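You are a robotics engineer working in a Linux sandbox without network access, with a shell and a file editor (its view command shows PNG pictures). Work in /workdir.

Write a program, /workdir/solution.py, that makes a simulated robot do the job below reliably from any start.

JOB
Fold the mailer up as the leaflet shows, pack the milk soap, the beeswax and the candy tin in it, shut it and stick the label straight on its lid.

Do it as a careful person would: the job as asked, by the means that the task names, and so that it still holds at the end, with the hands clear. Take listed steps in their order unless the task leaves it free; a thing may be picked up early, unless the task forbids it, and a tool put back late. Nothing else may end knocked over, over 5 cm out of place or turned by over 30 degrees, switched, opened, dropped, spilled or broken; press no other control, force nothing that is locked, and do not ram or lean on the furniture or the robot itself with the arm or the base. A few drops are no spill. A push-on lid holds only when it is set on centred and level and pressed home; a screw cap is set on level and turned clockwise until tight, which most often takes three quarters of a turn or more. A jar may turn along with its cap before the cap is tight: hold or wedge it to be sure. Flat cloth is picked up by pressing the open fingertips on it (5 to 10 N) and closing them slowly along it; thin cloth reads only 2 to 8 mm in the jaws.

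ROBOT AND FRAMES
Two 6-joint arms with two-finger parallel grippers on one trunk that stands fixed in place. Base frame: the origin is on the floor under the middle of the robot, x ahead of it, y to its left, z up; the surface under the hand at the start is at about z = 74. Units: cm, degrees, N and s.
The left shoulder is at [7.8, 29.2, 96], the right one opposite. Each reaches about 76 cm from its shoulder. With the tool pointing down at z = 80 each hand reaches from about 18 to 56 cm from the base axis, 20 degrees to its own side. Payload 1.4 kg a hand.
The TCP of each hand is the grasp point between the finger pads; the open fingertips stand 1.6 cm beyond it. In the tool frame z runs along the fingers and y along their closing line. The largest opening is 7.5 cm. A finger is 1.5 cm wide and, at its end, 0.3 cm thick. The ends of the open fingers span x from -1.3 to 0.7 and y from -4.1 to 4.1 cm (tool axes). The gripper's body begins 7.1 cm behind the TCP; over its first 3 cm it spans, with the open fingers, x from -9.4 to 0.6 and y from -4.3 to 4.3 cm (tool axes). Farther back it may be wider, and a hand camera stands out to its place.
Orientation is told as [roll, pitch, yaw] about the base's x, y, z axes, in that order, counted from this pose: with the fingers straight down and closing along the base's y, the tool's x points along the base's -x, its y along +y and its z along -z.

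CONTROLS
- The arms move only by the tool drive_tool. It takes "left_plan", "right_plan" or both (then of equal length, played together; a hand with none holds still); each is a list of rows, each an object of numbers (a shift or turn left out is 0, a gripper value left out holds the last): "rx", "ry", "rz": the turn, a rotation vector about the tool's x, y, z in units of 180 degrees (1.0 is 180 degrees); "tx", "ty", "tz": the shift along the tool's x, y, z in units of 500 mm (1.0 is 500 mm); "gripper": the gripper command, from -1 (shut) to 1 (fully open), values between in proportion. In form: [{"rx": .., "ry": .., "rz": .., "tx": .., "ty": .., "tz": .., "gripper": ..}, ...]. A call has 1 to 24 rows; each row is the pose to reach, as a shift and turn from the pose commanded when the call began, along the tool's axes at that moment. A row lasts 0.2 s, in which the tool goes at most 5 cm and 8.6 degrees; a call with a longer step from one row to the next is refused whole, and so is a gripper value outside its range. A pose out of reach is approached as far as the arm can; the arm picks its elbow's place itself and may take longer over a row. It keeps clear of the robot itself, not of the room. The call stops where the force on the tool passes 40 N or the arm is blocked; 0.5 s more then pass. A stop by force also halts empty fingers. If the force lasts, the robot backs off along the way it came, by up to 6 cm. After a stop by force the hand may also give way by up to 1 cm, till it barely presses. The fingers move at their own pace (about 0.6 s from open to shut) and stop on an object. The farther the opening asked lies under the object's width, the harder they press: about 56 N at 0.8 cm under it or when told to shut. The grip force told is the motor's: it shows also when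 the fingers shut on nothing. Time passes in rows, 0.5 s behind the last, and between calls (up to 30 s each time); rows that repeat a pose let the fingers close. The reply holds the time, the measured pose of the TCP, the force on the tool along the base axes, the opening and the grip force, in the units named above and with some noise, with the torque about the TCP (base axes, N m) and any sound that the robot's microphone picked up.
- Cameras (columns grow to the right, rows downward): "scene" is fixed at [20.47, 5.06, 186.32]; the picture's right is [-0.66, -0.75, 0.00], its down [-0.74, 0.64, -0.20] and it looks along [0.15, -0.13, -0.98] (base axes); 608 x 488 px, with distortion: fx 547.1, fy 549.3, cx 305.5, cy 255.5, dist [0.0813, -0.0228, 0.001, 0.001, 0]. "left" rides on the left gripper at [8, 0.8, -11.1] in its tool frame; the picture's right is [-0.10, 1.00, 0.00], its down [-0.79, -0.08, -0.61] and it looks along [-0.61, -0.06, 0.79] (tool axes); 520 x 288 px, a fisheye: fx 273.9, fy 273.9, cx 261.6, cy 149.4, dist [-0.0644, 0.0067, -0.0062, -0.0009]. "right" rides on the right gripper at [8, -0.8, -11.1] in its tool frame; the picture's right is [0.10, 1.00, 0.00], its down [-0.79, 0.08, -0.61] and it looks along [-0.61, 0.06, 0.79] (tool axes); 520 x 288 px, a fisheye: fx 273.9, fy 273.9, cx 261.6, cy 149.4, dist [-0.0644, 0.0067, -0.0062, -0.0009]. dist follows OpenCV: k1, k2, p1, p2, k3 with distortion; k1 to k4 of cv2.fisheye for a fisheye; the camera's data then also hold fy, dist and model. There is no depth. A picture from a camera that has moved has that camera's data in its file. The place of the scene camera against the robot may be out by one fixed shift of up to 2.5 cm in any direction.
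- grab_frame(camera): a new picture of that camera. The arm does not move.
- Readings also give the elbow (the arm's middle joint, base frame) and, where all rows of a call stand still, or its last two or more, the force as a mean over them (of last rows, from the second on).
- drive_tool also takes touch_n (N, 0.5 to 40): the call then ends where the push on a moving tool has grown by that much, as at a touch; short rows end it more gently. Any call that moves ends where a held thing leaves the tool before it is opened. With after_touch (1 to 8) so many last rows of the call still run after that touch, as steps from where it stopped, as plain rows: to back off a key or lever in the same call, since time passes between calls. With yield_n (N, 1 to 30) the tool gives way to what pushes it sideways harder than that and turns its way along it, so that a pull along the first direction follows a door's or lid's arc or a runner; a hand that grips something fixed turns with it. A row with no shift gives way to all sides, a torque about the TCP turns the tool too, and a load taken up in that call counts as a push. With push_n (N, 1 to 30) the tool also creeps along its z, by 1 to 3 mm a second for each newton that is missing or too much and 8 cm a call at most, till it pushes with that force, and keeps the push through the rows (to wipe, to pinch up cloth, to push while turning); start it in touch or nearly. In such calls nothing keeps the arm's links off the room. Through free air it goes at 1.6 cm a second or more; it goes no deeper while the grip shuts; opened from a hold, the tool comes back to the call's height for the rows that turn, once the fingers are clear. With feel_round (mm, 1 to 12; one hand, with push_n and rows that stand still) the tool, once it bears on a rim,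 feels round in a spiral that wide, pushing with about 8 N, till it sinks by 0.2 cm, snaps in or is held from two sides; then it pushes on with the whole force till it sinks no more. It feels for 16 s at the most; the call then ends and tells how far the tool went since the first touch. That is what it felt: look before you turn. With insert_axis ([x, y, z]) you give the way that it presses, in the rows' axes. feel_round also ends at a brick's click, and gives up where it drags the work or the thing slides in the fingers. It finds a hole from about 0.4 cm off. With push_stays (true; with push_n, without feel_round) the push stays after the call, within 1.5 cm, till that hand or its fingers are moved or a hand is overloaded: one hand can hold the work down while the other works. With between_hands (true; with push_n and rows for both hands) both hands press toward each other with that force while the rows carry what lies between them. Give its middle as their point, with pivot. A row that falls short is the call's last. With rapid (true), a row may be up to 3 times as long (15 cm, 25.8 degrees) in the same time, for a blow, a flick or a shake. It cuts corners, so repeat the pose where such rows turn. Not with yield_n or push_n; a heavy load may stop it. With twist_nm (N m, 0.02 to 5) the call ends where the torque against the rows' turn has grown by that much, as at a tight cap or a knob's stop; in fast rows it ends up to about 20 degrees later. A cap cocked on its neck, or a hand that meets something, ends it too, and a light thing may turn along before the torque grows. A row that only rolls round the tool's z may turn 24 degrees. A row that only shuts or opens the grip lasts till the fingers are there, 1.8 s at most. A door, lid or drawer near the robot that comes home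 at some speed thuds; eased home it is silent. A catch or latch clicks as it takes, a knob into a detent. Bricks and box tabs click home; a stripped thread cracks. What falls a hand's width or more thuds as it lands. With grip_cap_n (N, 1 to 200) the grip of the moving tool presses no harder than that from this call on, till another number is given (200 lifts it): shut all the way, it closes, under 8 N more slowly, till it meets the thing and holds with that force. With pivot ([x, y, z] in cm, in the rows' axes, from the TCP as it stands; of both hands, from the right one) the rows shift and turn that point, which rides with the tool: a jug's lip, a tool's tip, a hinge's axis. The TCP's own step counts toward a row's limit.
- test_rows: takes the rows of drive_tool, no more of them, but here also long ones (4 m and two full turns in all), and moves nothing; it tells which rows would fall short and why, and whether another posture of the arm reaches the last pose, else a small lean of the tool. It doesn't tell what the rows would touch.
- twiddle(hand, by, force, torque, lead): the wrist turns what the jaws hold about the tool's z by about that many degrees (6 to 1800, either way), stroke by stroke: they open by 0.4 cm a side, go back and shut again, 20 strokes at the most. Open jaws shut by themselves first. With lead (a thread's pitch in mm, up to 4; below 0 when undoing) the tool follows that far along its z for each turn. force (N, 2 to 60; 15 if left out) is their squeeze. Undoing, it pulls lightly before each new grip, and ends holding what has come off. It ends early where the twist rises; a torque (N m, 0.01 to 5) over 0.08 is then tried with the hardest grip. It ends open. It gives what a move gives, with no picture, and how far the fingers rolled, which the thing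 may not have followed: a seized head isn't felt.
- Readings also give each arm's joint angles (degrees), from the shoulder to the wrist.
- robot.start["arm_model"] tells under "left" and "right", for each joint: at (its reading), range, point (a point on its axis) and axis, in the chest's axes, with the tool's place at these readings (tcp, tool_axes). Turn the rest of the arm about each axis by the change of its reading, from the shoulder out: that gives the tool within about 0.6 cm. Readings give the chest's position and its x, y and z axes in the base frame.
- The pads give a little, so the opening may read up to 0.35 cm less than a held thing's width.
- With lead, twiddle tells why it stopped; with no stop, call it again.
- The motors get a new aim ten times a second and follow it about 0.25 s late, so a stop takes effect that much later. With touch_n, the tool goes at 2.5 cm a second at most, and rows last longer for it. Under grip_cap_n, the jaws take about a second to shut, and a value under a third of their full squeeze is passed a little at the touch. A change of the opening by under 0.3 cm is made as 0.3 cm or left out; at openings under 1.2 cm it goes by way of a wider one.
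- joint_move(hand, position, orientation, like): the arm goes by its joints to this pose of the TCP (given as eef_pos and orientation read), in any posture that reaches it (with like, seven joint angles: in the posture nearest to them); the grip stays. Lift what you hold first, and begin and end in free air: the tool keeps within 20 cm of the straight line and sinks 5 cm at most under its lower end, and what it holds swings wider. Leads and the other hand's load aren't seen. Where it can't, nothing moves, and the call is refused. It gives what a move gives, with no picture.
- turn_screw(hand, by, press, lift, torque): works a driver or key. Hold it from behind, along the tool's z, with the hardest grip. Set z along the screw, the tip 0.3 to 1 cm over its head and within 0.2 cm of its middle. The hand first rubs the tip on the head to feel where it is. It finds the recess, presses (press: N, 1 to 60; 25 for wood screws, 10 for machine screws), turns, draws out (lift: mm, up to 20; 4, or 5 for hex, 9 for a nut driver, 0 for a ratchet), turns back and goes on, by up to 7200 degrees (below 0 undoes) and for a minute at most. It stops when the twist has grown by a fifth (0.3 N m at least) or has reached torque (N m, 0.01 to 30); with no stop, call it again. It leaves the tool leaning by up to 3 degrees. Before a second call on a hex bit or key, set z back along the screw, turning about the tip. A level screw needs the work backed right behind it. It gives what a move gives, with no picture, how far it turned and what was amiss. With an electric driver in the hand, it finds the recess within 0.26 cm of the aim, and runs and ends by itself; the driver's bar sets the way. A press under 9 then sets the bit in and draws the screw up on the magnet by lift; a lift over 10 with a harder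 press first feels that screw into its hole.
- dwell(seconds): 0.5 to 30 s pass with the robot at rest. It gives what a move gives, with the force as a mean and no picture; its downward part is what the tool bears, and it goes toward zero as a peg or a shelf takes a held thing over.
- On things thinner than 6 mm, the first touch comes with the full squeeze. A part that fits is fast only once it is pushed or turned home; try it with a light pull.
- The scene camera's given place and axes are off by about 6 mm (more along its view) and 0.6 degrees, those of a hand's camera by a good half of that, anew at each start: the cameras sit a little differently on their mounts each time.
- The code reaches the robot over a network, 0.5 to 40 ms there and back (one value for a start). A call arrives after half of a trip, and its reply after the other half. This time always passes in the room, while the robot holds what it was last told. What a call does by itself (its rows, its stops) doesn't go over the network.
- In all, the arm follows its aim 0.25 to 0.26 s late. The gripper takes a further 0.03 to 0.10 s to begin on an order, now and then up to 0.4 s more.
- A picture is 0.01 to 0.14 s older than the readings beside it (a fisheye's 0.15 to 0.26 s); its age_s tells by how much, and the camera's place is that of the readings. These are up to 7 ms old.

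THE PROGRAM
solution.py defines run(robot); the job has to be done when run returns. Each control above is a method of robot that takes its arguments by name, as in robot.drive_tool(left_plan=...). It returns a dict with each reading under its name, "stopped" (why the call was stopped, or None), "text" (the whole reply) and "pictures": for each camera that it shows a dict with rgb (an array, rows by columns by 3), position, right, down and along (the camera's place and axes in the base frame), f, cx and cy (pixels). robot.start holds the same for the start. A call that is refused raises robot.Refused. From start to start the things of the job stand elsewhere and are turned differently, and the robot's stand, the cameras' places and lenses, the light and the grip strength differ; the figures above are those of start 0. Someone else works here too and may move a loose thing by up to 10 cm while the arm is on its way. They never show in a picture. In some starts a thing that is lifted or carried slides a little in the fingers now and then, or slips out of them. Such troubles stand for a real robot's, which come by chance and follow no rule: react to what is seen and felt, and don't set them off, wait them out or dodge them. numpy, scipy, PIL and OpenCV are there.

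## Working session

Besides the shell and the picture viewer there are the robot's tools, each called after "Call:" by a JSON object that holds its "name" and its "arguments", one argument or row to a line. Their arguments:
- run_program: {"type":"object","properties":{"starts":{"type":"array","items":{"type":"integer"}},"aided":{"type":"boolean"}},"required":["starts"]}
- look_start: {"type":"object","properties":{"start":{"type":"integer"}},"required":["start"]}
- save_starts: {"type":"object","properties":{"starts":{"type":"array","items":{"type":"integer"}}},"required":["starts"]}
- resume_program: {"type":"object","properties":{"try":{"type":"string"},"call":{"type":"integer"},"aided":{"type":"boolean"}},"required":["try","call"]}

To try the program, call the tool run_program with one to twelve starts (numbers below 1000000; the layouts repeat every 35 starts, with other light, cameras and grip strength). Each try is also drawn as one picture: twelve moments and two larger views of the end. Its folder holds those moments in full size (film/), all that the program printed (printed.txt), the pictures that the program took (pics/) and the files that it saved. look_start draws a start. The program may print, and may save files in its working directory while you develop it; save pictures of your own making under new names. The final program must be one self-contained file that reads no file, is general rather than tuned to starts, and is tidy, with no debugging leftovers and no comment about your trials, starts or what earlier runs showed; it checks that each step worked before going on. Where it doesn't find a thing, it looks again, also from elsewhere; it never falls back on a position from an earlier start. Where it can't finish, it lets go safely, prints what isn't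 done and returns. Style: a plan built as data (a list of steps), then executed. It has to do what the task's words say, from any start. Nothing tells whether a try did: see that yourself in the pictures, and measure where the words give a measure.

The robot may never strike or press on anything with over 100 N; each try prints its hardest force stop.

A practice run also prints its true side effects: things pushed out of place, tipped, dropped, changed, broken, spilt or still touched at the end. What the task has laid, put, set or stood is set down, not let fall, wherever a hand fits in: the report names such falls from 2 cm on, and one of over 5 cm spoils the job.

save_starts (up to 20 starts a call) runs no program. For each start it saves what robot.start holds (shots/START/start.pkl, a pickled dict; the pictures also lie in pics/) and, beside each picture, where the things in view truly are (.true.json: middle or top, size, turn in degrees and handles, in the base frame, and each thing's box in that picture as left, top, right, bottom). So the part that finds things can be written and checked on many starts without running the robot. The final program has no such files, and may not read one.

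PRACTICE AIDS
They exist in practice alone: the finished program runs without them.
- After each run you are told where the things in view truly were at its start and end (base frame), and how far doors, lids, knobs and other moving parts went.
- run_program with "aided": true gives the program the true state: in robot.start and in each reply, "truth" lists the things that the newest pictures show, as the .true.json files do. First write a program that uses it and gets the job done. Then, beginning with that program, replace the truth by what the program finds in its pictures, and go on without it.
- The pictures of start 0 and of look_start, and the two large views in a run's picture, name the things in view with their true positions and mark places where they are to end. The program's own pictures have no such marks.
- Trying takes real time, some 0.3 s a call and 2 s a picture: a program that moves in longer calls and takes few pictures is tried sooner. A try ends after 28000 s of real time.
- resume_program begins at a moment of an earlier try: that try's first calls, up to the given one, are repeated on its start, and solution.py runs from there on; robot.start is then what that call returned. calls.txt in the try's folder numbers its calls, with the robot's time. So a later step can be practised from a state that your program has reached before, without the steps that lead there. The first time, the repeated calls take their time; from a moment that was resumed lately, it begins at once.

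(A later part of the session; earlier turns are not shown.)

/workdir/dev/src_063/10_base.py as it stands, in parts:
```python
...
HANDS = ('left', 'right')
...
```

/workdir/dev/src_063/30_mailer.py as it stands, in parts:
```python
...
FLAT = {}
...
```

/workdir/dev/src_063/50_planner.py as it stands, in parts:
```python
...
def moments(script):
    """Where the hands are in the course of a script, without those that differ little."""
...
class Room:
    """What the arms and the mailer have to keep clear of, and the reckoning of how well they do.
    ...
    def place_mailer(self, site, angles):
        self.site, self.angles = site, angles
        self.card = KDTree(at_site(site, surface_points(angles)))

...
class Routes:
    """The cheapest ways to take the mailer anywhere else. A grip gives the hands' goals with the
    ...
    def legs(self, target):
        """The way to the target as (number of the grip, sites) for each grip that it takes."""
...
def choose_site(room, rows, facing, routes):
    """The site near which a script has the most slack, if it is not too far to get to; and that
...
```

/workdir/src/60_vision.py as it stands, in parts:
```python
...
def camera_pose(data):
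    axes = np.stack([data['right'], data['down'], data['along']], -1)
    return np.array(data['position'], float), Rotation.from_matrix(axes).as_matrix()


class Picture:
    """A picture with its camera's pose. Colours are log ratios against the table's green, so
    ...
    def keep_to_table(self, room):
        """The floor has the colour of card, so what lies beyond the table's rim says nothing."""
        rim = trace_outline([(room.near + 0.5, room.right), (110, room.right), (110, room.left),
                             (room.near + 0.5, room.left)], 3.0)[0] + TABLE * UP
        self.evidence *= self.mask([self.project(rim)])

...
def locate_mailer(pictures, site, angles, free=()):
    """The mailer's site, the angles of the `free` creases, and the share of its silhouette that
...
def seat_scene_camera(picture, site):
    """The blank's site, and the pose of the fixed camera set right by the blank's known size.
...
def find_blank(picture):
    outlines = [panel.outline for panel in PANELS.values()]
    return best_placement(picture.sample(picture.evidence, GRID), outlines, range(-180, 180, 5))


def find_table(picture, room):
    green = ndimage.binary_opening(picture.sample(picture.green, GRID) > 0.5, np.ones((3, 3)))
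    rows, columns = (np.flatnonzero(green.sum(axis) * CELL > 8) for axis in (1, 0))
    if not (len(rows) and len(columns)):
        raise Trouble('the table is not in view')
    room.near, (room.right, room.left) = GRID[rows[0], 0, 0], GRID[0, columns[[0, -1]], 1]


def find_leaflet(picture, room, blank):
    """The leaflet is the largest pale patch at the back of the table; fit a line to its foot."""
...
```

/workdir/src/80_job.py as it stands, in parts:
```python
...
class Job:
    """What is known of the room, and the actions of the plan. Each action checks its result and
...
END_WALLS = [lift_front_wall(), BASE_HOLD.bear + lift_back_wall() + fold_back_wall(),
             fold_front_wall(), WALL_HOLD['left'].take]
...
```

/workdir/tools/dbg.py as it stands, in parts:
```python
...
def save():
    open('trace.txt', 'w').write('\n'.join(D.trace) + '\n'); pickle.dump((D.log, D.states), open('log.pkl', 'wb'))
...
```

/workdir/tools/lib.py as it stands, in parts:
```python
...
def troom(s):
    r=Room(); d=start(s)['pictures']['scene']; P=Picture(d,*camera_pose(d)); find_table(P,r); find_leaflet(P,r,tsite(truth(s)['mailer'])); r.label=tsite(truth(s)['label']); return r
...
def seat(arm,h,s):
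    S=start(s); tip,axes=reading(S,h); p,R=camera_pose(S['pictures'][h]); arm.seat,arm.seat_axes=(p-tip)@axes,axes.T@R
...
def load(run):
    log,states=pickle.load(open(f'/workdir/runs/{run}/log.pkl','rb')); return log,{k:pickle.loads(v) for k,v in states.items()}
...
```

```bash
cd /workdir; cat > /tmp/l78.py <<'E'
import sys; sys.path.insert(0,'/workdir/tools')
from lib import *
from PIL import Image
def pic(f,pose=None):
    d=json.load(open(f[:-4]+'.json')); d['rgb']=np.array(Image.open(f).convert('RGB')); return Picture(d,*(pose or camera_pose(d)))
run='runs/'+sys.argv[1]
fs=sorted(glob.glob(f'{run}/pics/*_scene.png'),key=lambda f:int(os.path.basename(f).split('_')[0]))
r=Room()
P=pic(fs[1]); find_table(P,r); P.keep_to_table(r); site,pose,n=seat_scene_camera(P,find_blank(P)[0]); P=pic(fs[1],pose); find_table(P,r); find_leaflet(P,r,site); r.site=site
print(r.near,r.leaflet)
ims=[]
for f in fs[1:int(sys.argv[2])]:
    P=pic(f,pose); P.keep_to_table(r); s,a,d=locate_mailer([P],find_blank(P)[0],FLAT); print(f[-14:],s,round(d,2)); ims.append(Image.open(f).convert('RGB').resize((304,244)))
W=Image.new('RGB',(304*6,244*((len(ims)+5)//6)))
for i,m in enumerate(ims): W.paste(m,(304*(i%6),244*(i//6)))
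W.save('/tmp/m.png')
E
python3 /tmp/l78.py 063_start78 25; awk '$4=="grab_frame"{printf "%s:%s ",$1,$2}' runs/063_start78/calls.txt | cut -c1-900; cat src/50_planner.py
```

```text
25.0 [73.66 -6.5   0.02]
/006_scene.png [ 43.01   6.18 -11.41] 0.0
/026_scene.png [ 43.02   6.19 -11.41] 0.0
/046_scene.png [ 43.01   6.19 -11.41] 0.0
/062_scene.png [ 43.01   6.18 -11.41] 0.0
/078_scene.png [ 43.     6.18 -11.42] 0.0
/094_scene.png [ 43.01   6.18 -11.39] 0.0
/100_scene.png [ 43.02   6.18 -11.39] 0.0
/109_scene.png [40.31  6.55 41.63] 0.0
/113_scene.png [40.31  6.57 41.66] 0.0
/122_scene.png [46.87  7.01 68.74] 0.0
/126_scene.png [46.89  7.01 68.78] 0.0
/135_scene.png [46.86  6.73 69.35] 0.0
/139_scene.png [46.87  6.72 69.37] 0.0
/147_scene.png [46.88  6.59 69.34] 0.0
/151_scene.png [46.91  6.59 69.38] 0.0
/159_scene.png [46.83  6.39 69.33] 0.0
/163_scene.png [46.85  6.37 69.34] 0.0
/171_scene.png [46.89  6.04 68.79] 0.0
/175_scene.png [46.91  6.04 68.79] 0.0
/183_scene.png [46.9   5.88 67.99] 0.0
/187_scene.png [46.91  5.88 68.02] 0.0
/195_scene.png [45.49  5.86 73.7 ] 0.0
/199_scene.png [45.51  5.86 73.71] 0.0
/207_scene.png [41.77  3.82 87.08] 0.0
5:9.9 9:20.1 12:24.9 15:28.2 18:31.4 21:38.8 25:50.1 28:54.8 31:59.1 34:65.0 36:68.9 39:98.3 49:116.5 52:122.2 62:140.8 65:147.4 75:168.7 80:179.2 88:195.2 91:225.5 99:241.2 102:272.3 110:287.1 113:321.4 121:336.3 124:370.2 132:385.0 135:415.5 143:430.3 146:462.9 154:477.6 157:509.0 165:523.7 168:559.1 176:573.6 180:577.7 184:586.2 187:590.5 190:594.4 193:599.9 196:603.3 198:607.3 201:612.3 204:617.3 207:621.3 210:624.4 213:628.2 215:632.8 217:638.0 234:676.9 236:681.5 248:709.2 258:733.9 262:746.8 277:785.5 279:794.3 284:804.9 297:837.9 303:852.0 313:877.5 332:914.7 337:923.5 340:931.3 347:945.2 350:952.3 365:987.5 375:1010.8 397:1052.9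 403:1064.1 405:1069.0 411:1080.3 414:1089.2 418:1094.7 425:1107.3 431:1118.0 441:1140.6 445:1147.0 451:1157.1 461:1178.5 465:1184.9 471:1196.4 479:1211.4 483:1224.5 527:1309.2 530:1316.2 531:1316.7 533:1318.7 536:1329.5 542:1342.8 556:1373.1 567:1405.7 
# ---------------------------------------------------------------- rehearsing and placing

def stack(goals):
    return Goal(*map(np.array, zip(*goals)))


def interpolate(starts, goals, step, turn):
    """Tracks of equal length from each hand's start through its goals."""
    tracks, starts = {hand: [] for hand in goals}, dict(starts)
    for ends in zip(*goals.values()):
        legs, count = [], 1
        for hand, b in zip(goals, ends):
            a, starts[hand] = starts[hand], b
            if a.width == b.width:
                a = a._replace(point=a.point + a.axes @ (b.offset - a.offset), offset=b.offset)
            spin = turn_between(a.axes, b.axes)
            count = max(count, norm(b.point - a.point) / step, norm(spin) / turn,
                        norm(b.force - a.force) / 4, abs(b.width - a.width) / 2)
            legs.append((hand, a, b, spin))
        for f in np.linspace(0, 1, int(np.ceil(count - 1e-6)) + 1)[1:]:
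            for hand, a, b, spin in legs:
                mixed = Goal(*[p + f * (q - p) for p, q in zip(a, b)])
                tracks[hand].append(mixed._replace(axes=a.axes @ rot(f * spin)))
    return tracks


def moments(script):
    """Where the hands are in the course of a script, without those that differ little."""
    now, kept = {}, []

    def note():
        last = kept[-1] if kept else {}
        if now and (set(now) != set(last) or any(
                norm(g.point - last[h].point) + norm(turn_between(g.axes, last[h].axes)) / 4
                + norm(g.force - last[h].force) / 2 > 2 for h, g in now.items())):
            kept.append(dict(now))

    for entry in script:
        if isinstance(entry, Travel):
            now[entry.hand] = entry.goal
            now = {hand: goal for hand, goal in now.items() if goal}
            note()
        moves = entry.moves if isinstance(entry, (Scoop, Seat)) else [entry]
        for goals in [m.goals for m in moves if isinstance(m, Move)]:
            tracks = interpolate({h: now.get(h, goals[h][0]) for h in goals}, goals, 2, 8)
            for row in zip(*tracks.values()):
                now.update(zip(tracks, row))
                note()
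    return kept


def in_batches(function, values, size):
    return np.concatenate([function(values[k:k + size]) for k in range(0, len(values), size)])


def walk_back(previous, node):
    """The nodes of a shortest path, from its start to this node."""
    chain = [node]
    while previous[chain[0]] >= 0:
        chain.insert(0, previous[chain[0]])
    return chain


def block_distance(points, site, size):
    """Distance of points from a block that stands on the table."""
    axes, origin = frame(site)
    local = (points - origin) @ axes - UP * size[2] / 2
    return norm(np.maximum(abs(local) - np.divide(size, 2), 0))


class Room:
    """What the arms and the mailer have to keep clear of, and the reckoning of how well they do.
    Every `slack` is a margin in about cm: below zero the thing cannot be done."""
    TRUNK_FRONT, TRUNK_TOP, MAST_FRONT, MAST_SIDE, SHOULDER_RADIUS = 17.9, 87.3, 1.0, 9.0, 5.9

    def __init__(self):
        self.arms = {hand: Arm(hand) for hand in HANDS}
        self.near, self.right, self.left = 0.0, -80.0, 80.0
        self.leaflet = np.array([200.0, 0, 0])   # the middle of its foot, and the foot's slope
        self.label, self.items = None, {}
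        self.site, self.angles, self.card = None, FLAT, KDTree([ZERO])

    def place_mailer(self, site, angles):
        self.site, self.angles = site, angles
        self.card = KDTree(at_site(site, surface_points(angles)))

    def surroundings(self):
        """The part of the table that the mailer and the hands round it take up."""
        return KDTree(self.site[:2] + 14 * heading(np.arange(0, 360, 10.0))[:, :2])

    def off_leaflet(self, points):
        x, y, z = np.moveaxis(points - [*self.leaflet[:2], TABLE], -1, 0)
        return np.maximum(0.87 * (self.leaflet[2] * y - x) + 0.45 * z, abs(y) - 23)

    def distance(self, points):
        """Distance of points from the feeder, the leaning leaflet and the walls."""
        distance = np.minimum(self.off_leaflet(points), 68 - abs(points[..., 1]))
        if self.label is None:
            return distance
        feeder = self.label + np.r_[heading(self.label[2])[:2] * (FEEDER_BEHIND_LABEL - 1.2), 0]
        return np.minimum(distance, block_distance(points, feeder, FEEDER_SIZE + 2.4 * X))

    def clearance(self, hull, parts=slice(None)):
        around = (self.distance(hull_points(hull, 4)).min(-1) - HULL_RADIUS)[..., parts].min(-1)
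        above = (hull[..., 2].min(-1) - TABLE - HULL_RADIUS)[..., PAST_FINGERS].min(-1)
        return np.minimum(around - 0.5, above + 0.5)

    def loose_clearance(self, hull, without=None, leeway=0.0):
        """How far hulls keep from the mailer, and from the items but for some leeway."""
        points = hull_points(hull, 6)
        distance = self.card.query(points, distance_upper_bound=10)[0]
        for name in self.items.keys() - {without}:
            apart = block_distance(points, self.items[name], ITEMS[name][:3])
            distance = np.minimum(distance, apart + leeway)
        return (distance.min(-1) - HULL_RADIUS).min(-1)

    def trunk_clearance(self, hull):
        """How far an arm keeps from the trunk and its mast, and the hand from the shoulder."""
        x, y, z = np.moveaxis(hull, -1, 0)
        outside = np.minimum(np.maximum(x - self.TRUNK_FRONT, z - self.TRUNK_TOP),
                             np.maximum(x - self.MAST_FRONT, abs(y) - self.MAST_SIDE))
        off_shoulder = norm(hull - hull[..., -1:, :1, :]) - self.SHOULDER_RADIUS
        hand = np.s_[..., :len(TOOL_ENDS), :]
        outside[hand] = np.minimum(outside[hand], off_shoulder[hand])
        return (outside.min(-1) - HULL_RADIUS).min(-1)

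    def hand_slack(self, hand, goal, parts=slice(None)):
        """The slack of one arm at goals in the room's frame, and its true and commanded hulls."""
        arm = self.arms[hand]
        q, reach = arm.joints(goal)
        sent = q + arm.preload(q, goal)
        true, told = arm.hull(arm.posture(q), goal.width), arm.hull(arm.nominal(sent), goal.width)
        bent = (np.minimum(q, sent)[..., 2] - FOREARM_KINK - 12) / 6
        off_table = goal.point[..., 0] - self.near - 0.5 + 5 * np.maximum(
            goal.point[..., 2] - TABLE - 1, 0)
        slacks = [reach + 0.5, bent, (joint_slack(sent) - 1) / 3, (joint_slack(q) - 1) / 3,
                  self.clearance(true, parts), self.trunk_clearance(told), off_table]
        return np.min(np.broadcast_arrays(*slacks), 0), true, told

    def hands_slack(self, goals, parts=slice(None), leeway=0.3):
        """The slack of one hand, or of both and between them, at goals in the room's frame."""
        slacks, *hulls = zip(*[self.hand_slack(*pair, parts) for pair in goals.items()])
        slack = np.min(slacks, 0)
        if len(goals) == 2:
            uncrossed = goals['left'].point[..., 1] - goals['right'].point[..., 1] + 8
            slack = np.minimum(slack, uncrossed / 4)
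            alive = slack > -1
            for left, right in hulls * alive.any().item():
                between = hull_gap(left[alive], right[alive]) + leeway
                slack[alive] = np.minimum(slack[alive], between)
        return slack

    def slack(self, rows, sites, parts=slice(None)):
        """The slack of a script's moments (columns) with its frame at each of the sites."""
        sites = np.atleast_2d(np.asarray(sites, float))
        slack = np.zeros((len(sites), len(rows)))
        for hands in {frozenset(row) for row in rows}:
            columns = [k for k, row in enumerate(rows) if row.keys() == hands]
            goals = {hand: stack([rows[k][hand] for k in columns]) for hand in hands}
            slack[:, columns] = in_batches(
                lambda some: self.hands_slack({hand: placed_goal(some[:, None], goal)
                                               for hand, goal in goals.items()}, parts),
                sites, 1500 // len(columns) + 1)
        return slack

    def mailer_slack(self, sites):
        """How well the mailer stands on the table at the sites, clear of the things round it."""
        card, base = surface_points(self.angles, 4.0), np.c_[PANELS['base'].outline, np.zeros(4)]
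        around = in_batches(lambda some: self.distance(at_site(some, card)).min(-1), sites, 300)
        return np.minimum(around - 0.7, at_site(sites, base)[..., 0].min(-1) - self.near)


def course(arm, start, end, shares):
    """Goals on the way between postures; the fingertips go evenly round the shoulder."""
    def polar(q):
        tip = arm.posture(q).tip - arm.shoulder
        return np.stack([bearing(tip), norm(tip[..., :2]), tip[..., 2]], -1)

    shares = shares[:, None]
    swing, radius, height = ((1 - shares) * polar(start) + shares * polar(end)).T
    points = arm.shoulder + radius[:, None] * heading(swing) + height[:, None] * UP
    axes = arm.posture(start + shares * (end - start)).axes
    return Goal(points, axes, np.zeros(len(shares)), 0 * points, 0 * points)


def find_way(room, hand, start, goal, other_hulls, seed):
    """A short track through free air: the cheapest chain of courses between scattered stops.
    The courses from a stop are examined only once that stop lies on the best chain so far."""
    arm, random = room.arms[hand], np.random.default_rng(seed)

    def toll(track):
        slack, *hulls = room.hand_slack(hand, track._replace(width=max(start.width, goal.width)))
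        free = np.min([room.loose_clearance(hulls[0]), room.clearance(hulls[0]) + 1,
                       track.point[:, 2] - TABLE,
                       *[hull_gap(*pair) - 0.5 for pair in zip(hulls, other_hulls)]], 0)
        return (0.3 * np.maximum(3.5 - free, 0) ** 2 + 30 * np.maximum(0.7 - free, 0)
                + 200 * np.maximum(0.2 - slack, 0))

    ends, resting = arm.joints(stack([start, goal]))[0], arm.joints(arm.parked(45))[0]
    stops = course(arm, *ends, np.clip(random.uniform(-1, 2, 150), 0, 1))
    scatter = random.uniform([-16, -16, -2], [8, 16, 26], (150, 3)) - 6 * stops.axes[..., 2]
    stops = shifted(stops, scatter * random.uniform(0.15, 1, (150, 1)))
    q = np.r_[ends, [resting], arm.joints(stops)[0][np.argsort(toll(stops) // 2, stable=True)[:45]]]
    tips = arm.posture(q).tip
    rows = np.maximum(norm(tips[:, None] - tips) / 4.2, abs(q[:, None] - q).max(-1) / 7)
    cost, unseen, chain = rows + 1, set(range(len(q))), [0, 1]
    while unseen & set(chain):
        stop = min(unseen & set(chain))
        unseen.remove(stop)
        if unseen:
            counts = (2 * rows[stop, list(unseen)]).astype(int) + 1
            others = np.repeat(list(unseen), counts)
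            shares = np.concatenate([(np.arange(count) + 0.5) / count for count in counts])
            cost[stop] += np.bincount(others, toll(course(arm, q[stop], q[others], shares)), len(q))
            cost[:, stop] = cost[stop]
        chain = walk_back(dijkstra(cost, indices=0, return_predecessors=True)[1], 1)
    legs = [course(arm, q[a], q[b], np.linspace(0, 1, int(rows[a, b]) + 2)[1:])
            for a, b in zip(chain, chain[1:])]
    track = Goal(*map(np.concatenate, zip(*legs)))
    widths = np.linspace(start.width, goal.width, len(track.point) + 1)[1:]
    return [*map(Goal._make, zip(*track._replace(width=widths)))][:-1] + [goal]


class Routes:
    """The cheapest ways to take the mailer anywhere else. A grip gives the hands' goals with the
    mailer at a site; on the way it may be changed for another, by way of its `approaches`."""
    STEP, SHAPE = np.array([2.5, 2.5, 12.0]), np.array([15, 21, 31])
    REGRIP, DIGGING, FAILURE = 5, 5, 25

    def __init__(self, room, grips, approaches, failures):
        self.corner = np.r_[(room.site[:2] - [22, -22]) % self.STEP[:2] + [22, -22],
                            room.site[2] - 180]
        self.sites = self.corner + self.STEP * np.indices(self.SHAPE).reshape(3, -1).T
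        standing = room.mailer_slack(self.sites)
        crowding = np.where(standing > min(-3, room.mailer_slack(room.site[None])[0] - 1),
                            3 * np.maximum(1.5 - standing, 0) ** 2, np.inf)
        self.tolls = np.array([self.toll(room, grip, (), crowding) for grip in grips])
        *held, free = np.arange((len(grips) + 1) * len(self.sites)).reshape(-1, *self.SHAPE)
        links = []
        for grip, nodes, toll, failed in zip(grips, held, self.tolls, failures):
            regrip = np.max([self.toll(room, grip, pose, toll) for pose in approaches], 0)
            regrip += self.REGRIP + self.FAILURE * failed
            links += [(nodes, free, regrip), (free, nodes, regrip)]
            digs = np.stack([np.maximum(norm((goal.point - room.arms[hand].shoulder)[:, :2])
                                        - TRAILING_REACH, 0) * (goal.force[:, 2] < 0)
                             for hand, goal in grip(self.sites).items()], -1)
            for axis, way in product(range(3), (1, -1)):
                a, cost, dig = (np.moveaxis(v, axis, 0)[::way] for v in (
                    nodes, toll.reshape(self.SHAPE), digs.reshape(*self.SHAPE, -1)))
                digging = self.DIGGING * np.maximum(dig[1:] - dig[:-1], 0).sum(-1)
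                links.append((a[:-1], a[1:], (cost[:-1] + cost[1:]) / 2 + digging))
        a, b, cost = (np.concatenate([part.ravel() for part in parts]) for parts in zip(*links))
        a, b, cost = (part[np.isfinite(cost)] for part in (a, b, cost))
        graph = sparse.csr_matrix((cost, (a, b)), 2 * [free.max() + 1])
        costs, self.previous = dijkstra(graph, True, free.flat[self.cell(room.site)], True)
        self.costs = costs[free.ravel()]

    def toll(self, room, grip, pose, base):
        """What it costs at each site, beyond a base cost, to have the hands in this grip."""
        def cost(sites):
            goals = grip(sites, *pose)
            slack = room.hands_slack(goals, leeway=-0.9)
            tilt = sum(1 + goal.axes[:, 2, 2] for goal in goals.values())
            return np.where(slack > -1, 1 + 8 * tilt + 2 * np.maximum(2 - slack, 0) ** 2
                            + 100 * np.maximum(0.4 - slack, 0), np.inf)

        toll, passable = base.copy(), np.isfinite(base)
        if passable.any():
            toll[passable] += in_batches(cost, self.sites[passable], 1500)
        return toll

    def cell(self, sites):
        offsets = sites - self.corner
        offsets[..., 2] %= 360
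        cells = np.clip(np.round(offsets / self.STEP).astype(int), 0, self.SHAPE - 1)
        return np.ravel_multi_index(cells.T, self.SHAPE)

    def cost(self, sites):
        return self.costs[self.cell(sites)]

    def legs(self, target):
        """The way to the target as (number of the grip, sites) for each grip that it takes."""
        free, count, cell = len(self.tolls), len(self.sites), self.cell(target)
        chain = walk_back(self.previous, free * count + cell)
        if len(chain) == 1:
            chain = [self.tolls[:, cell].argmin() * count + cell]
        grips, cells = np.divmod(chain, count)
        changes = np.flatnonzero(np.diff(grips)) + 1
        legs = [(grip, self.sites[some]) for grip, some
                in zip(grips[np.r_[0, changes]], np.split(cells, changes)) if grip != free]
        grip, sites = legs.pop()
        turned = sites[-1, 2] + wrap(target[2] - sites[-1, 2])
        legs.append((grip, np.r_[sites, [[*target[:2], turned]]]))
        return [(grip, self.straightened(grip, sites)) for grip, sites in legs]

    def straightened(self, grip, sites):
        way, at = [sites[0]], 0
        while at < len(sites) - 1:
            for to in range(len(sites) - 1, at, -1):
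                count = int(2 * abs((sites[to] - sites[at]) / self.STEP).max()) + 2
                line = np.linspace(sites[at], sites[to], count)
                tolls = [self.tolls[grip, self.cell(way)].max() for way in (line, sites[at:to + 1])]
                if tolls[0] <= tolls[1] + 1:
                    break
            way, at = way + list(line[1:]), to
        return np.array(way)


def choose_site(room, rows, facing, routes):
    """The site near which a script has the most slack, if it is not too far to get to; and that
    slack. The script's moments are tried on all sites only once they have proved to be tight."""
    steps = np.array([2.0, 2.0, 6.0])
    shape = (13, 22, 11)
    sites = [32, -16, facing - 30] + steps * np.indices(shape).reshape(3, -1).T
    cost = routes.cost(sites)
    if not np.isfinite(cost).any():
        raise Trouble('the hands find no way to move the mailer')
    slack, tried = np.clip(room.mailer_slack(sites), -3, 1), set()
    while True:
        nearby = ndimage.uniform_filter(slack.reshape(shape), 3, mode='nearest').ravel()
        best = np.argmax(slack + nearby - 0.005 * cost - 0.002 * abs(sites[:, 2] - facing))
        around = sites[best] + np.r_[[ZERO], np.diag(steps), -np.diag(steps)]
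        tight = set(room.slack(rows, around).argmin(1)) - tried
        if not tight:
            return sites[best], slack[best]
        tried |= tight
        alive = slack > -3
        least = room.slack([rows[k] for k in tight], sites[alive]).min(1)
        slack[alive] = least.clip(-3, slack[alive])


def trodden(room, tracks):
    """The points of the table that the hands come near on their (hand, goals)."""
    points = []
    for hand, goals in tracks:
        hull = hull_points(room.hand_slack(hand, goals)[1], 4)
        points.append(hull[hull[..., 2] - HULL_RADIUS[:, None] < TABLE + 3.5])
    return np.concatenate(points)


def choose_grip(room, name, leans):
    """The item's site, turned the way that the left hand can take it, and the hand's lean."""
    item, site = ITEMS[name], room.items[name]
    turns = np.arange(0, 360, 15 if item.length == item.width else 180)
    choices = [(site + turn * UP, lean) for turn, lean in product(turns, leans)]
    goals = stack([placed_goal(site, item_grip(item, lean, back))
                   for site, lean in choices for back in (0, 3, 5.5, 8)])
    slack, hull, _ = room.hand_slack('left', goals)
    slack = np.minimum(slack, room.loose_clearance(hull, name, 1.3) - 0.6).reshape(-1, 4).min(1)
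    outward = bearing(site - room.arms['left'].shoulder)
    awkward = [abs(lean - 30) / 50 + abs(wrap(site[2] - outward)) / 300 for site, lean in choices]
    best = np.argmax(np.minimum(slack, 1.5) - awkward - 10 * (slack < 0))
    return choices[best] if slack[best] >= 0 else None


def first_roomy(choices, slack_of):
    """The first choice that has slack enough, or else the one with the most; and its slack."""
    best = None, -np.inf
    for choice in choices:
        best = max(best, (choice, slack_of(choice)), key=lambda pair: pair[1])
        if best[1] >= 0.3:
            break
    return best


def choose_rake(room, name):
    """The site of a far item, turned away from the shoulder, and the script to draw it in."""
    site = np.r_[room.items[name][:2], bearing(room.items[name] - room.arms['left'].shoulder)]

    def slack_of(script):
        goals = placed_goal(site, stack([row['left'] for row in moments(script)]))
        slack, hull, _ = room.hand_slack('left', goals)
        return np.minimum(slack, room.loose_clearance(hull, name, 3)).min()

    scripts = [rake(ITEMS[name], *way) for way in product((25, 35, 45, 55, 62), (1, -1))]
    return site, first_roomy(scripts, slack_of)[0]


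def choose_laying(room, hold):
    """The pitch at which the label is laid on the lid in this hold, and the slack."""
    return first_roomy((30, 35, 25, 42, 20),
                       lambda pitch: room.slack(moments(lay_label(hold, pitch)), room.site).min())


def choose_peeling(room, failures):
    """A hold in which the label can be laid, and the pitch and the pull to peel it off with."""
    slacks = {hold: choose_laying(room, hold)[1]
              for hold in map(LabelHold._make, product(range(-30, 41, 5), (-1, 1)))}
    holds = [hold for hold, slack in slacks.items() if slack >= min(0.2, max(slacks.values()))]

    def awkwardness(way):
        hold, pitch, pull = way
        return abs(hold.yaw) / 2 + abs(pitch - 22) - pull + 20 * failures[hold, pitch]

    def slack_of(way):
        slack = room.slack(moments(peel_label(*way)), room.label, PAST_FINGERS)
        return slack.min() - failures[way[:2]] / 2

    ways = sorted(product(holds, range(12, 61, 8), (8, 4, 1)), key=awkwardness)
    return first_roomy(ways, slack_of)[0]


def choose_parking(room, name, lean, busy, overview):
    """A place for an item off the busy part of the table, where it is easily taken up again."""
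    places = np.array(list(product(np.arange(room.near + 6, room.near + 42, 2),
                                   np.arange(22, room.left - 6, 2), [TABLE])))
    sites = np.c_[places[:, :2], bearing(places - room.arms['left'].shoulder)]
    rows = [{'left': item_grip(ITEMS[name], angle, back)} for angle in (lean, 30)
            for back in (0, 3, 5.5, 8)]
    apart = [norm(places[:, :2] - site[:2]) - 9.5
             for other, site in room.items.items() if other != name]
    roomy = np.min([room.slack(rows, sites).min(1), room.card.query(places)[0] - 7, *apart], 0)
    in_view = np.clip(overview.margin(places) - 25, -20, 0)
    score = (np.minimum(busy.query(places[:, :2])[0], 9) + 10 * np.minimum(roomy - 0.5, 0)
             + in_view / 10 + 0.1 * places[:, 1] - 0.03 * norm((sites - room.items[name])[:, :2]))
    return sites[score.argmax()]


def viewing(arm, aim, toward, zenith, distance, spin, off_axis=28):
    """Goals at which a hand's camera looks at a point past the open fingers."""
    view = leaning(aim, toward, zenith).axes
    axes = view @ rot(np.multiply.outer(spin, UP)) @ rot(off_axis * Y)
    points = aim - np.asarray(distance)[..., None] * view[..., 2] - apply(axes, arm.seat)
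    return Goal(points, axes, 7.5 + 0 * points[..., 0], 0 * points, 0 * points)


def overlook(room, hand, aim, toward=0, zenith=10, distance=42):
    """A view of a point that comes as near as may be to this bearing and angle from the zenith."""
    ways = np.array(list(product(range(-90, 121, 30), (10, 25, 40, 55), [distance],
                                 range(-180, 180, 30))))
    goals = viewing(room.arms[hand], np.array(aim), *ways.T, off_axis=20)
    slack, hull, _ = room.hand_slack(hand, goals)
    amiss = abs(ways[:, :2] - [toward, zenith]) @ [zenith / 6000, 0.01]
    best = np.argmax(np.minimum(slack, room.loose_clearance(hull) - 2).clip(max=2) - amiss)
    return Goal(*(part[best] for part in goals))


def choose_views(room, hand, aim, count, taken):
    """Views of a point from postures unlike one another and unlike those already taken."""
    arm, random = room.arms[hand], np.random.default_rng([count, len(taken)])
    goals = viewing(arm, aim, *random.uniform([-180, 0, 29, -180], [180, 52, 40, 180], (3000, 4)).T)
    slack, hull, _ = room.hand_slack(hand, goals)
    q = arm.joints(goals)[0]
    free = np.flatnonzero((slack > 2.5) & (goals.point[:, 2] > TABLE + 12)
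                          & ((arm.sign * hull[..., 1]).min((-1, -2)) > -20))
    if len(free) < count:
        raise Trouble(f'the {hand} hand finds no view of the table')
    scale, chosen = 1 / q[free].std(0), []
    for _ in range(count):
        others = np.array([arm.joints(arm.parked(0))[0], *taken, *q[chosen]])
        novelty = norm((q[free, None] - others) * scale).min(1)
        detour = abs(q[free] - (q[chosen[-1]] if chosen else others[0])).max(1)
        chosen.append(free[np.argmax(novelty - np.maximum(detour - 70, 0) / 20)])
    return [Goal(*(part[k] for part in goals)) for k in chosen]
```

View /tmp/m.png

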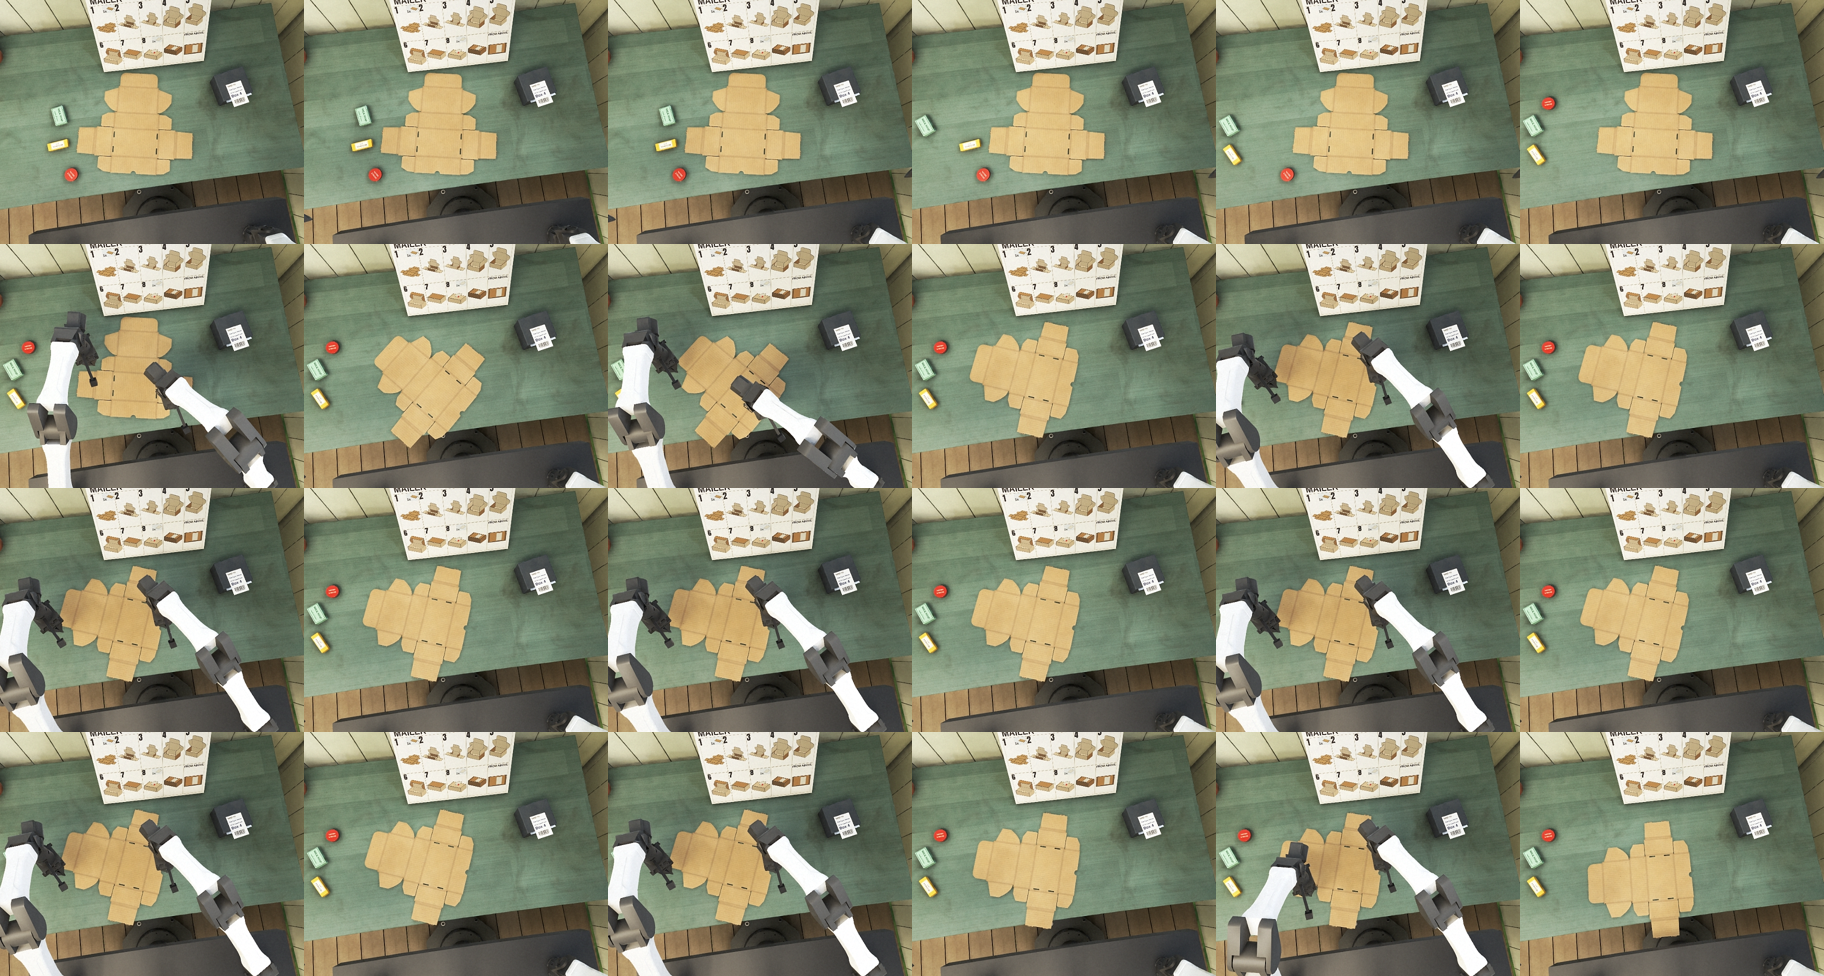

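```bash
cd /workdir; cat > /tmp/r78.py <<'E'
import sys; sys.path.insert(0,'/workdir/tools')
from lib import *
J=Job.__new__(Job); J.room=r=troom(8)
for h in HANDS: seat(r.arms[h],h,8)
r.near=25.0; r.leaflet=np.array([73.66,-6.5,0.02])
rows=[row for s in END_WALLS for row in moments(s)]
for site in ([40.31,6.55,41.63],[46.87,7.01,68.74],[46.87,6.59,69.34],[46.9,5.88,68],[45.49,5.86,73.7]):
    r.place_mailer(np.array(site),FLAT)
    grips,app=J.grips(); names,grips=zip(*grips.items())
    R=Routes(r,grips,app,[0]*len(names)); t,b=choose_site(r,rows,90,R)
    print(site,'->',t,round(b,2),[(names[k],s[0],s[-1]) for k,s in R.legs(t)])
E
python3 /tmp/r78.py; grep -n "def in_notches" -B12 -A42 src/40_scripts.py
```

```text
[40.31, 6.55, 41.63] -> [42.  6. 90.] 1.0 [((10, 60), array([40.31,  6.55, 41.63]), array([42.,  6., 90.]))]
[46.87, 7.01, 68.74] -> [46.  6. 90.] 1.0 [((5, 60), array([46.87,  7.01, 68.74]), array([46.,  6., 90.]))]
[46.87, 6.59, 69.34] -> [46.  6. 90.] 1.0 [((5, 60), array([46.87,  6.59, 69.34]), array([46.,  6., 90.]))]
[46.9, 5.88, 68] -> [46.  6. 90.] 1.0 [((5, 60), array([46.9 ,  5.88, 68.  ]), array([46.,  6., 90.]))]
[45.49, 5.86, 73.7] -> [46.  6. 90.] 1.0 [((5, 60), array([45.49,  5.86, 73.7 ]), array([46.,  6., 90.]))]
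133-FRONT_NOTCH, BACK_NOTCH, THUMB_NOTCH = (-6.3, 14.8, 135), (6.3, 14.8, 45), (-11.7, 0, 180)
134-WING_NOTCH, TUCK_NOTCH = (12.5, 10.8, 75), (23.4, 8.3, 50)
135-NOTCH_PAIRS = [(np.multiply(a, [1, side, side]), np.multiply(b, [1, -side, -side]))
136-               for a, b in ((BACK_NOTCH, FRONT_NOTCH), (WING_NOTCH, FRONT_NOTCH),
137-                            (TUCK_NOTCH, FRONT_NOTCH), (BACK_NOTCH, THUMB_NOTCH),
138-                            (WING_NOTCH, THUMB_NOTCH), (TUCK_NOTCH, THUMB_NOTCH),
139-                            (FRONT_NOTCH, BACK_NOTCH), (FRONT_NOTCH, WING_NOTCH),
140-                            (WING_NOTCH, WING_NOTCH)) for side in (1, -1)]
141-NOTCH_APPROACH = [(2, 5, 0, 0), (2, 0, 0, 3)]   # above a notch's mouth, and pressed down in it
142-TRAILING_REACH = 44.5   # beyond this a fingertip leads its wrist, and digs in if it slides outward
143-
144-
145:def in_notches(arms, notches, spin, site, out=0.0, z=0.0, squeeze=2.5, down=3.0):
146-    """In the room's frame: the left and the right fingertip in two notches of the blank."""
147-    points = at_site(site, np.array([(x, y, z) + out * heading(way) for x, y, way in notches]))
148-    points, goals = np.moveaxis(points, -2, 0), {}
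149-    for hand, point, opposite in zip(HANDS, points, points[::-1]):
150-        away = point - arms[hand].shoulder
151-        tilt = np.clip(2.25 * (norm(away[..., :2]) - TRAILING_REACH), 0, 44) - 7
152-        goal = leaning(point + 0.011 * (abs(tilt[..., None]) - 12) * UP, bearing(away), tilt, 0.0,
153-                       squeeze * unit(opposite - point) - down * UP)
154-        goals[hand] = goal._replace(axes=goal.axes @ rot(SIGN[hand] * spin * UP))
155-    return goals
156-
157-
158-def slide_blank(grip, sites):
159-    """Take the flat blank through the sites between two fingertips that slide on the table."""
160-    def through(*poses, **how):
161-        goals = [grip(*pose) for pose in poses]
162-        return both({hand: [goal[hand] for goal in goals] for hand in HANDS}, **how)
163-
164-    first, last = sites[0], sites[-1]
165-    sliding = through(*[(site,) for site in sites[1:]], step=1.5, hold=1)
166-    for hand, goals in sliding.goals.items():
167-        ways = unit(np.diff([goal.point for goal in [grip(first)[hand], *goals]], axis=0))
168-        goals[:] = [pushing(goal, goal.force + 2.3 * way) for goal, way in zip(goals, ways)]
169-    above, down = NOTCH_APPROACH
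170-    return [*[Travel(*pair) for pair in grip(first, *above).items()], Glance(),
171-            through((first, 2, 1.2, 0, 0)),
172-            through((first, 2, 0, 0, 0), (first, *down), (first, 0, 0, 4, 3), step=0.5), sliding,
173-            through((last, 0, 0, 0, 3), (last, 0.6, 0, 0, 0), (last, 1.1, 2, 0, 0), step=1),
174-            through((last, 1.1, 6, 0, 0))]
175-
176-
177-# For the front and back walls the mailer lies across the robot, its lid to the left.
178-AT_FRONT, AT_BACK = stance((-WALL_X, 0), X, Y), stance((WALL_X, 0), -X, Y)
179-FROM_FRONT, FROM_BACK = stance((0, 0), X, Y), stance((0, 0), -X, Y)
180-
181-
182-def lift_front_wall():
183-    far = FROM_BACK(-10, 3, CARD, 30, spin=90, width=7.5)
184-    near = FROM_BACK(-1, 3, CARD, 35, spin=90, width=7.5)
185-    behind = arc(AT_FRONT, 3, 4.9, ([0, 60], [48, 42]), width=3.8, finger=-1)
186-    return [Travel('left', shifted(far, 4 * UP)), Glance(), *press('left', far, (-2, 0, -16), 4),
187-            *scoop('right', AT_FRONT, 6.45, 3),
```

```bash
cd /workdir; grep -n "def item_grip" -B3 -A62 src/40_scripts.py; for s in 79 96; do echo $s; grep -n "dwell" runs/063_start$s/calls.txt | tr '\n' ';'; echo; ls runs/063_start$s/pics/*_left.png | xargs -n1 basename | tr '\n' ' '; echo; done
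```

```text
357-            move(hand, pushing(top, -24 * UP), hold=3), move(hand, top, shifted(top, 3 * UP))]
358-
359-
360:def item_grip(item, lean, back=0.0):
361-    """In an item's frame: the open fingers on either side of it, or drawn back from there."""
362-    goal = leaning(0.8 * UP, 0, lean, item.width + 2.4)
363-    return shifted(goal, -back * goal.axes[:, 2])
364-
365-
366-def held(item):
367-    return Holding('left', item.width - 0.7, item.width + 0.5)
368-
369-
370-def pick_up(item, lean, squeeze):
371-    shut = item_grip(item, lean)._replace(width=0.0)
372-    return [move('left', item_grip(item, lean, 2.5)), move('left', item_grip(item, lean), step=0.8),
373-            move('left', shut, hold=6, grip_cap_n=squeeze), held(item),
374-            move('left', shifted(shut, 3 * UP), step=0.8), held(item)]
375-
376-
377-def set_down(item, lean):
378-    shut = item_grip(item, lean)._replace(width=0.0)
379-    return [Travel('left', shifted(shut, 3 * UP)), held(item), move('left', shut, step=0.7, hold=1),
380-            move('left', item_grip(item, lean), hold=3), move('left', item_grip(item, lean, 6))]
381-
382-
383-def rake(item, tilt, camera_side):
384-    """Reach over a far item, with x pointing away from the shoulder, and draw it nearer."""
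385-    at = stance((0, 0), X, camera_side * Y)
386-    beyond = item.length / 2 + item.height * np.tan(np.radians(tilt)) + 0.5
387-    return [Travel('left', at(beyond - 2, 0, 5, tilt)),
388-            *press('left', at(beyond, 0, 0, tilt), -2 * UP, 3),
389-            move('left', at(beyond - 15, 0, 0, tilt, force=-2 * UP), step=1.5),
390-            move('left', at(beyond - 13, 0, 1, tilt), at(beyond - 13, 0, 6, tilt))]
391-
392-
393-def put_in(item, lean):
394-    hand, (y, nudged) = 'left', item.place
395-
396-    def at(y, z, width=0.0, x=0.8):
397-        return leaning([x, y, z], 0, lean, width)
398-
399-    script = [Travel(hand, at(15, 4.5, x=-3)), Glance(), held(item),
400-              move(hand, at(14.5, 9.6, x=-2), at(y, 9.6, x=-1), at(y, 8), step=3), held(item),
401-              move(hand, at(y, 3), step=1.5), held(item),
402-              move(hand, at(y, 1.05), step=0.6, hold=2),
403-              move(hand, at(y, 1, item.width + 0.7), hold=3),
404-              move(hand, at(y, 4.4, item.width + 0.7), step=1.2)]
405-    end = at(y, 9.5, item.width + 0.7, -1)
406-    if nudged != y:
407-        side, half = np.sign(y), item.width / 2
408-        beside, touching = y - side * (half + 1.5), nudged - side * (half + 0.35)
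409-        end = at(beside, 9.5, x=-1)
410-        script += [move(hand, at(y, 4.4), at(beside, 4.4), hold=1), Holding(hand, -1, 2),
411-                   move(hand, at(beside, 1.1), at(touching, 1.1), at(beside, 1.3), step=0.7)]
412-    return script + [move(hand, end)]
413-
414-
415-WING_SLANT = {'left': 37, 'right': 33}   # unlike, so that the wrists pass above one another
416-
417-
418-def wing_grip(hand, wing, lid, width=0.0, out=0.0, reach=3.9):
419-    axes, shift = fold_panels({'back': 89, 'lid': lid + 1, hand + ' wing': wing})[hand + ' wing']
420-    c, s = cos_sin(WING_SLANT[hand])
421-    along = np.array([-c, -SIGN[hand] * s, 0])
422-    point = np.array([LID_HINGE + 6.3, SIGN[hand] * (WING_Y + reach), 0]) - out * along
79
8:8 21.6 s dwell;11:11 25.6 s dwell;14:14 32.0 s dwell;17:17 36.3 s dwell;22:22 45.1 s dwell;25:25 48.8 s dwell;28:28 53.7 s dwell;31:31 59.8 s dwell;37:37 93.2 s dwell;50:50 119.9 s dwell;63:63 144.7 s dwell;92:92 205.1 s dwell;95:95 210.2 s dwell;98:98 213.3 s dwell;101:101 219.2 s dwell;104:104 225.1 s dwell;110:110 237.3 s dwell;113:113 242.4 s dwell;116:116 246.1 s dwell;119:119 249.8 s dwell;122:122 253.1 s dwell;166:166 361.6 s dwell;183:183 406.2 s dwell;352:352 791.6 s dwell;372:372 831.4 s dwell;377:377 840.4 s dwell;388:388 858.7 s dwell;409:409 898.4 s dwell;475:475 1025.3 s dwell;
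000_left.png 011_left.png 015_left.png 019_left.png 023_left.png 047_left.png 064_left.png 080_left.png 114_left.png 117_left.png 121_left.png 124_left.png 128_left.png 387_left.png 407_left.png 423_left.png 444_left.png 
96
8:8 20.7 s dwell;11:11 24.9 s dwell;14:14 29.0 s dwell;17:17 32.6 s dwell;24:24 51.6 s dwell;27:27 56.1 s dwell;30:30 59.6 s dwell;33:33 62.6 s dwell;39:39 89.9 s dwell;44:44 101.1 s dwell;55:55 140.3 s dwell;78:78 196.6 s dwell;153:153 439.8 s dwell;156:156 445.2 s dwell;159:159 450.7 s dwell;162:162 455.0 s dwell;165:165 458.3 s dwell;170:170 467.2 s dwell;173:173 471.3 s dwell;176:176 475.2 s dwell;179:179 478.4 s dwell;182:182 482.7 s dwell;224:224 581.4 s dwell;241:241 624.9 s dwell;400:400 976.1 s dwell;410:410 990.1 s dwell;421:421 1009.2 s dwell;451:451 1073.7 s dwell;471:471 1112.7 s dwell;536:536 1239.2 s dwell;
000_left.png 011_left.png 015_left.png 019_left.png 022_left.png 050_left.png 069_left.png 097_left.png 182_left.png 185_left.png 188_left.png 191_left.png 195_left.png 434_left.png 455_left.png 485_left.png 505_left.png 
```

```bash
cd /workdir; sed -n 366,392p runs/063_start79/calls.txt | tr '\n' ';'; echo; sed -n 34,58p runs/063_start96/calls.txt | tr '\n' ';'; echo; sed -n 395,424p runs/063_start96/calls.txt | tr '\n' ';'; python3 - <<'E'
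from PIL import Image, ImageDraw
import glob,os
def rng(s,a,b): return [f for f in sorted(glob.glob(f'runs/063_start{s}/pics/*.png')) if a<=int(os.path.basename(f)[:3])<=b and 'right' not in f]
fs=rng(79,400,424)[:6]+rng(96,44,70)[:6]+rng(96,430,456)[:6]
W=Image.new('RGB',(330*6,270*3))
for i,f in enumerate(fs):
    m=Image.open(f).convert('RGB'); m.thumbnail((330,270)); ImageDraw.Draw(m).text((3,3),f[14:16]+' '+os.path.basename(f),fill='red'); W.paste(m,(330*(i%6),270*(i//6)))
W.save('/tmp/m.png')
E
```

```text
366 818.2 s drive_tool;367 819.4 s drive_tool;368 825.3 s drive_tool;369 825.3 s grab_frame;370 827.8 s drive_tool;371 830.3 s drive_tool;372 831.4 s dwell;373 831.5 s grab_frame;374 832.5 s drive_tool;375 833.8 s drive_tool;376 838.9 s drive_tool;377 840.4 s dwell;378 842.0 s drive_tool;379 843.5 s drive_tool;380 846.3 s drive_tool;381 847.0 s joint_move;382 847.8 s joint_move;383 850.8 s drive_tool;384 850.8 s grab_frame;385 854.0 s drive_tool;386 854.9 s drive_tool;387 857.6 s drive_tool;388 858.7 s dwell;389 858.7 s grab_frame;390 859.8 s drive_tool;391 861.1 s drive_tool;392 865.0 s drive_tool;
34 62.6 s grab_frame;35 68.2 s drive_tool;36 69.1 s drive_tool;37 69.1 s grab_frame;38 88.8 s drive_tool;39 89.9 s dwell;40 89.9 s grab_frame;41 91.7 s drive_tool;42 93.2 s drive_tool;43 99.6 s drive_tool;44 101.1 s dwell;45 102.6 s drive_tool;46 104.5 s drive_tool;47 109.0 s drive_tool;48 109.8 s drive_tool;49 110.5 s joint_move;50 111.2 s joint_move;51 114.5 s drive_tool;52 114.5 s grab_frame;53 138.1 s drive_tool;54 139.2 s drive_tool;55 140.3 s dwell;56 140.3 s grab_frame;57 141.5 s drive_tool;58 142.9 s drive_tool;
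395 964.1 s drive_tool;396 965.8 s drive_tool;397 966.8 s drive_tool;398 972.3 s drive_tool;399 975.0 s drive_tool;400 976.1 s dwell;401 976.1 s grab_frame;402 977.1 s drive_tool;403 978.5 s drive_tool;404 982.4 s drive_tool;405 983.7 s drive_tool;406 986.4 s drive_tool;407 987.1 s drive_tool;408 988.4 s drive_tool;409 988.4 s grab_frame;410 990.1 s dwell;411 991.6 s drive_tool;412 993.1 s drive_tool;413 996.0 s drive_tool;414 996.8 s joint_move;415 997.5 s joint_move;416 1000.8 s drive_tool;417 1000.8 s grab_frame;418 1004.6 s drive_tool;419 1005.4 s drive_tool;420 1008.1 s drive_tool;421 1009.2 s dwell;422 1009.2 s grab_frame;423 1010.2 s drive_tool;424 1011.6 s drive_tool;
```

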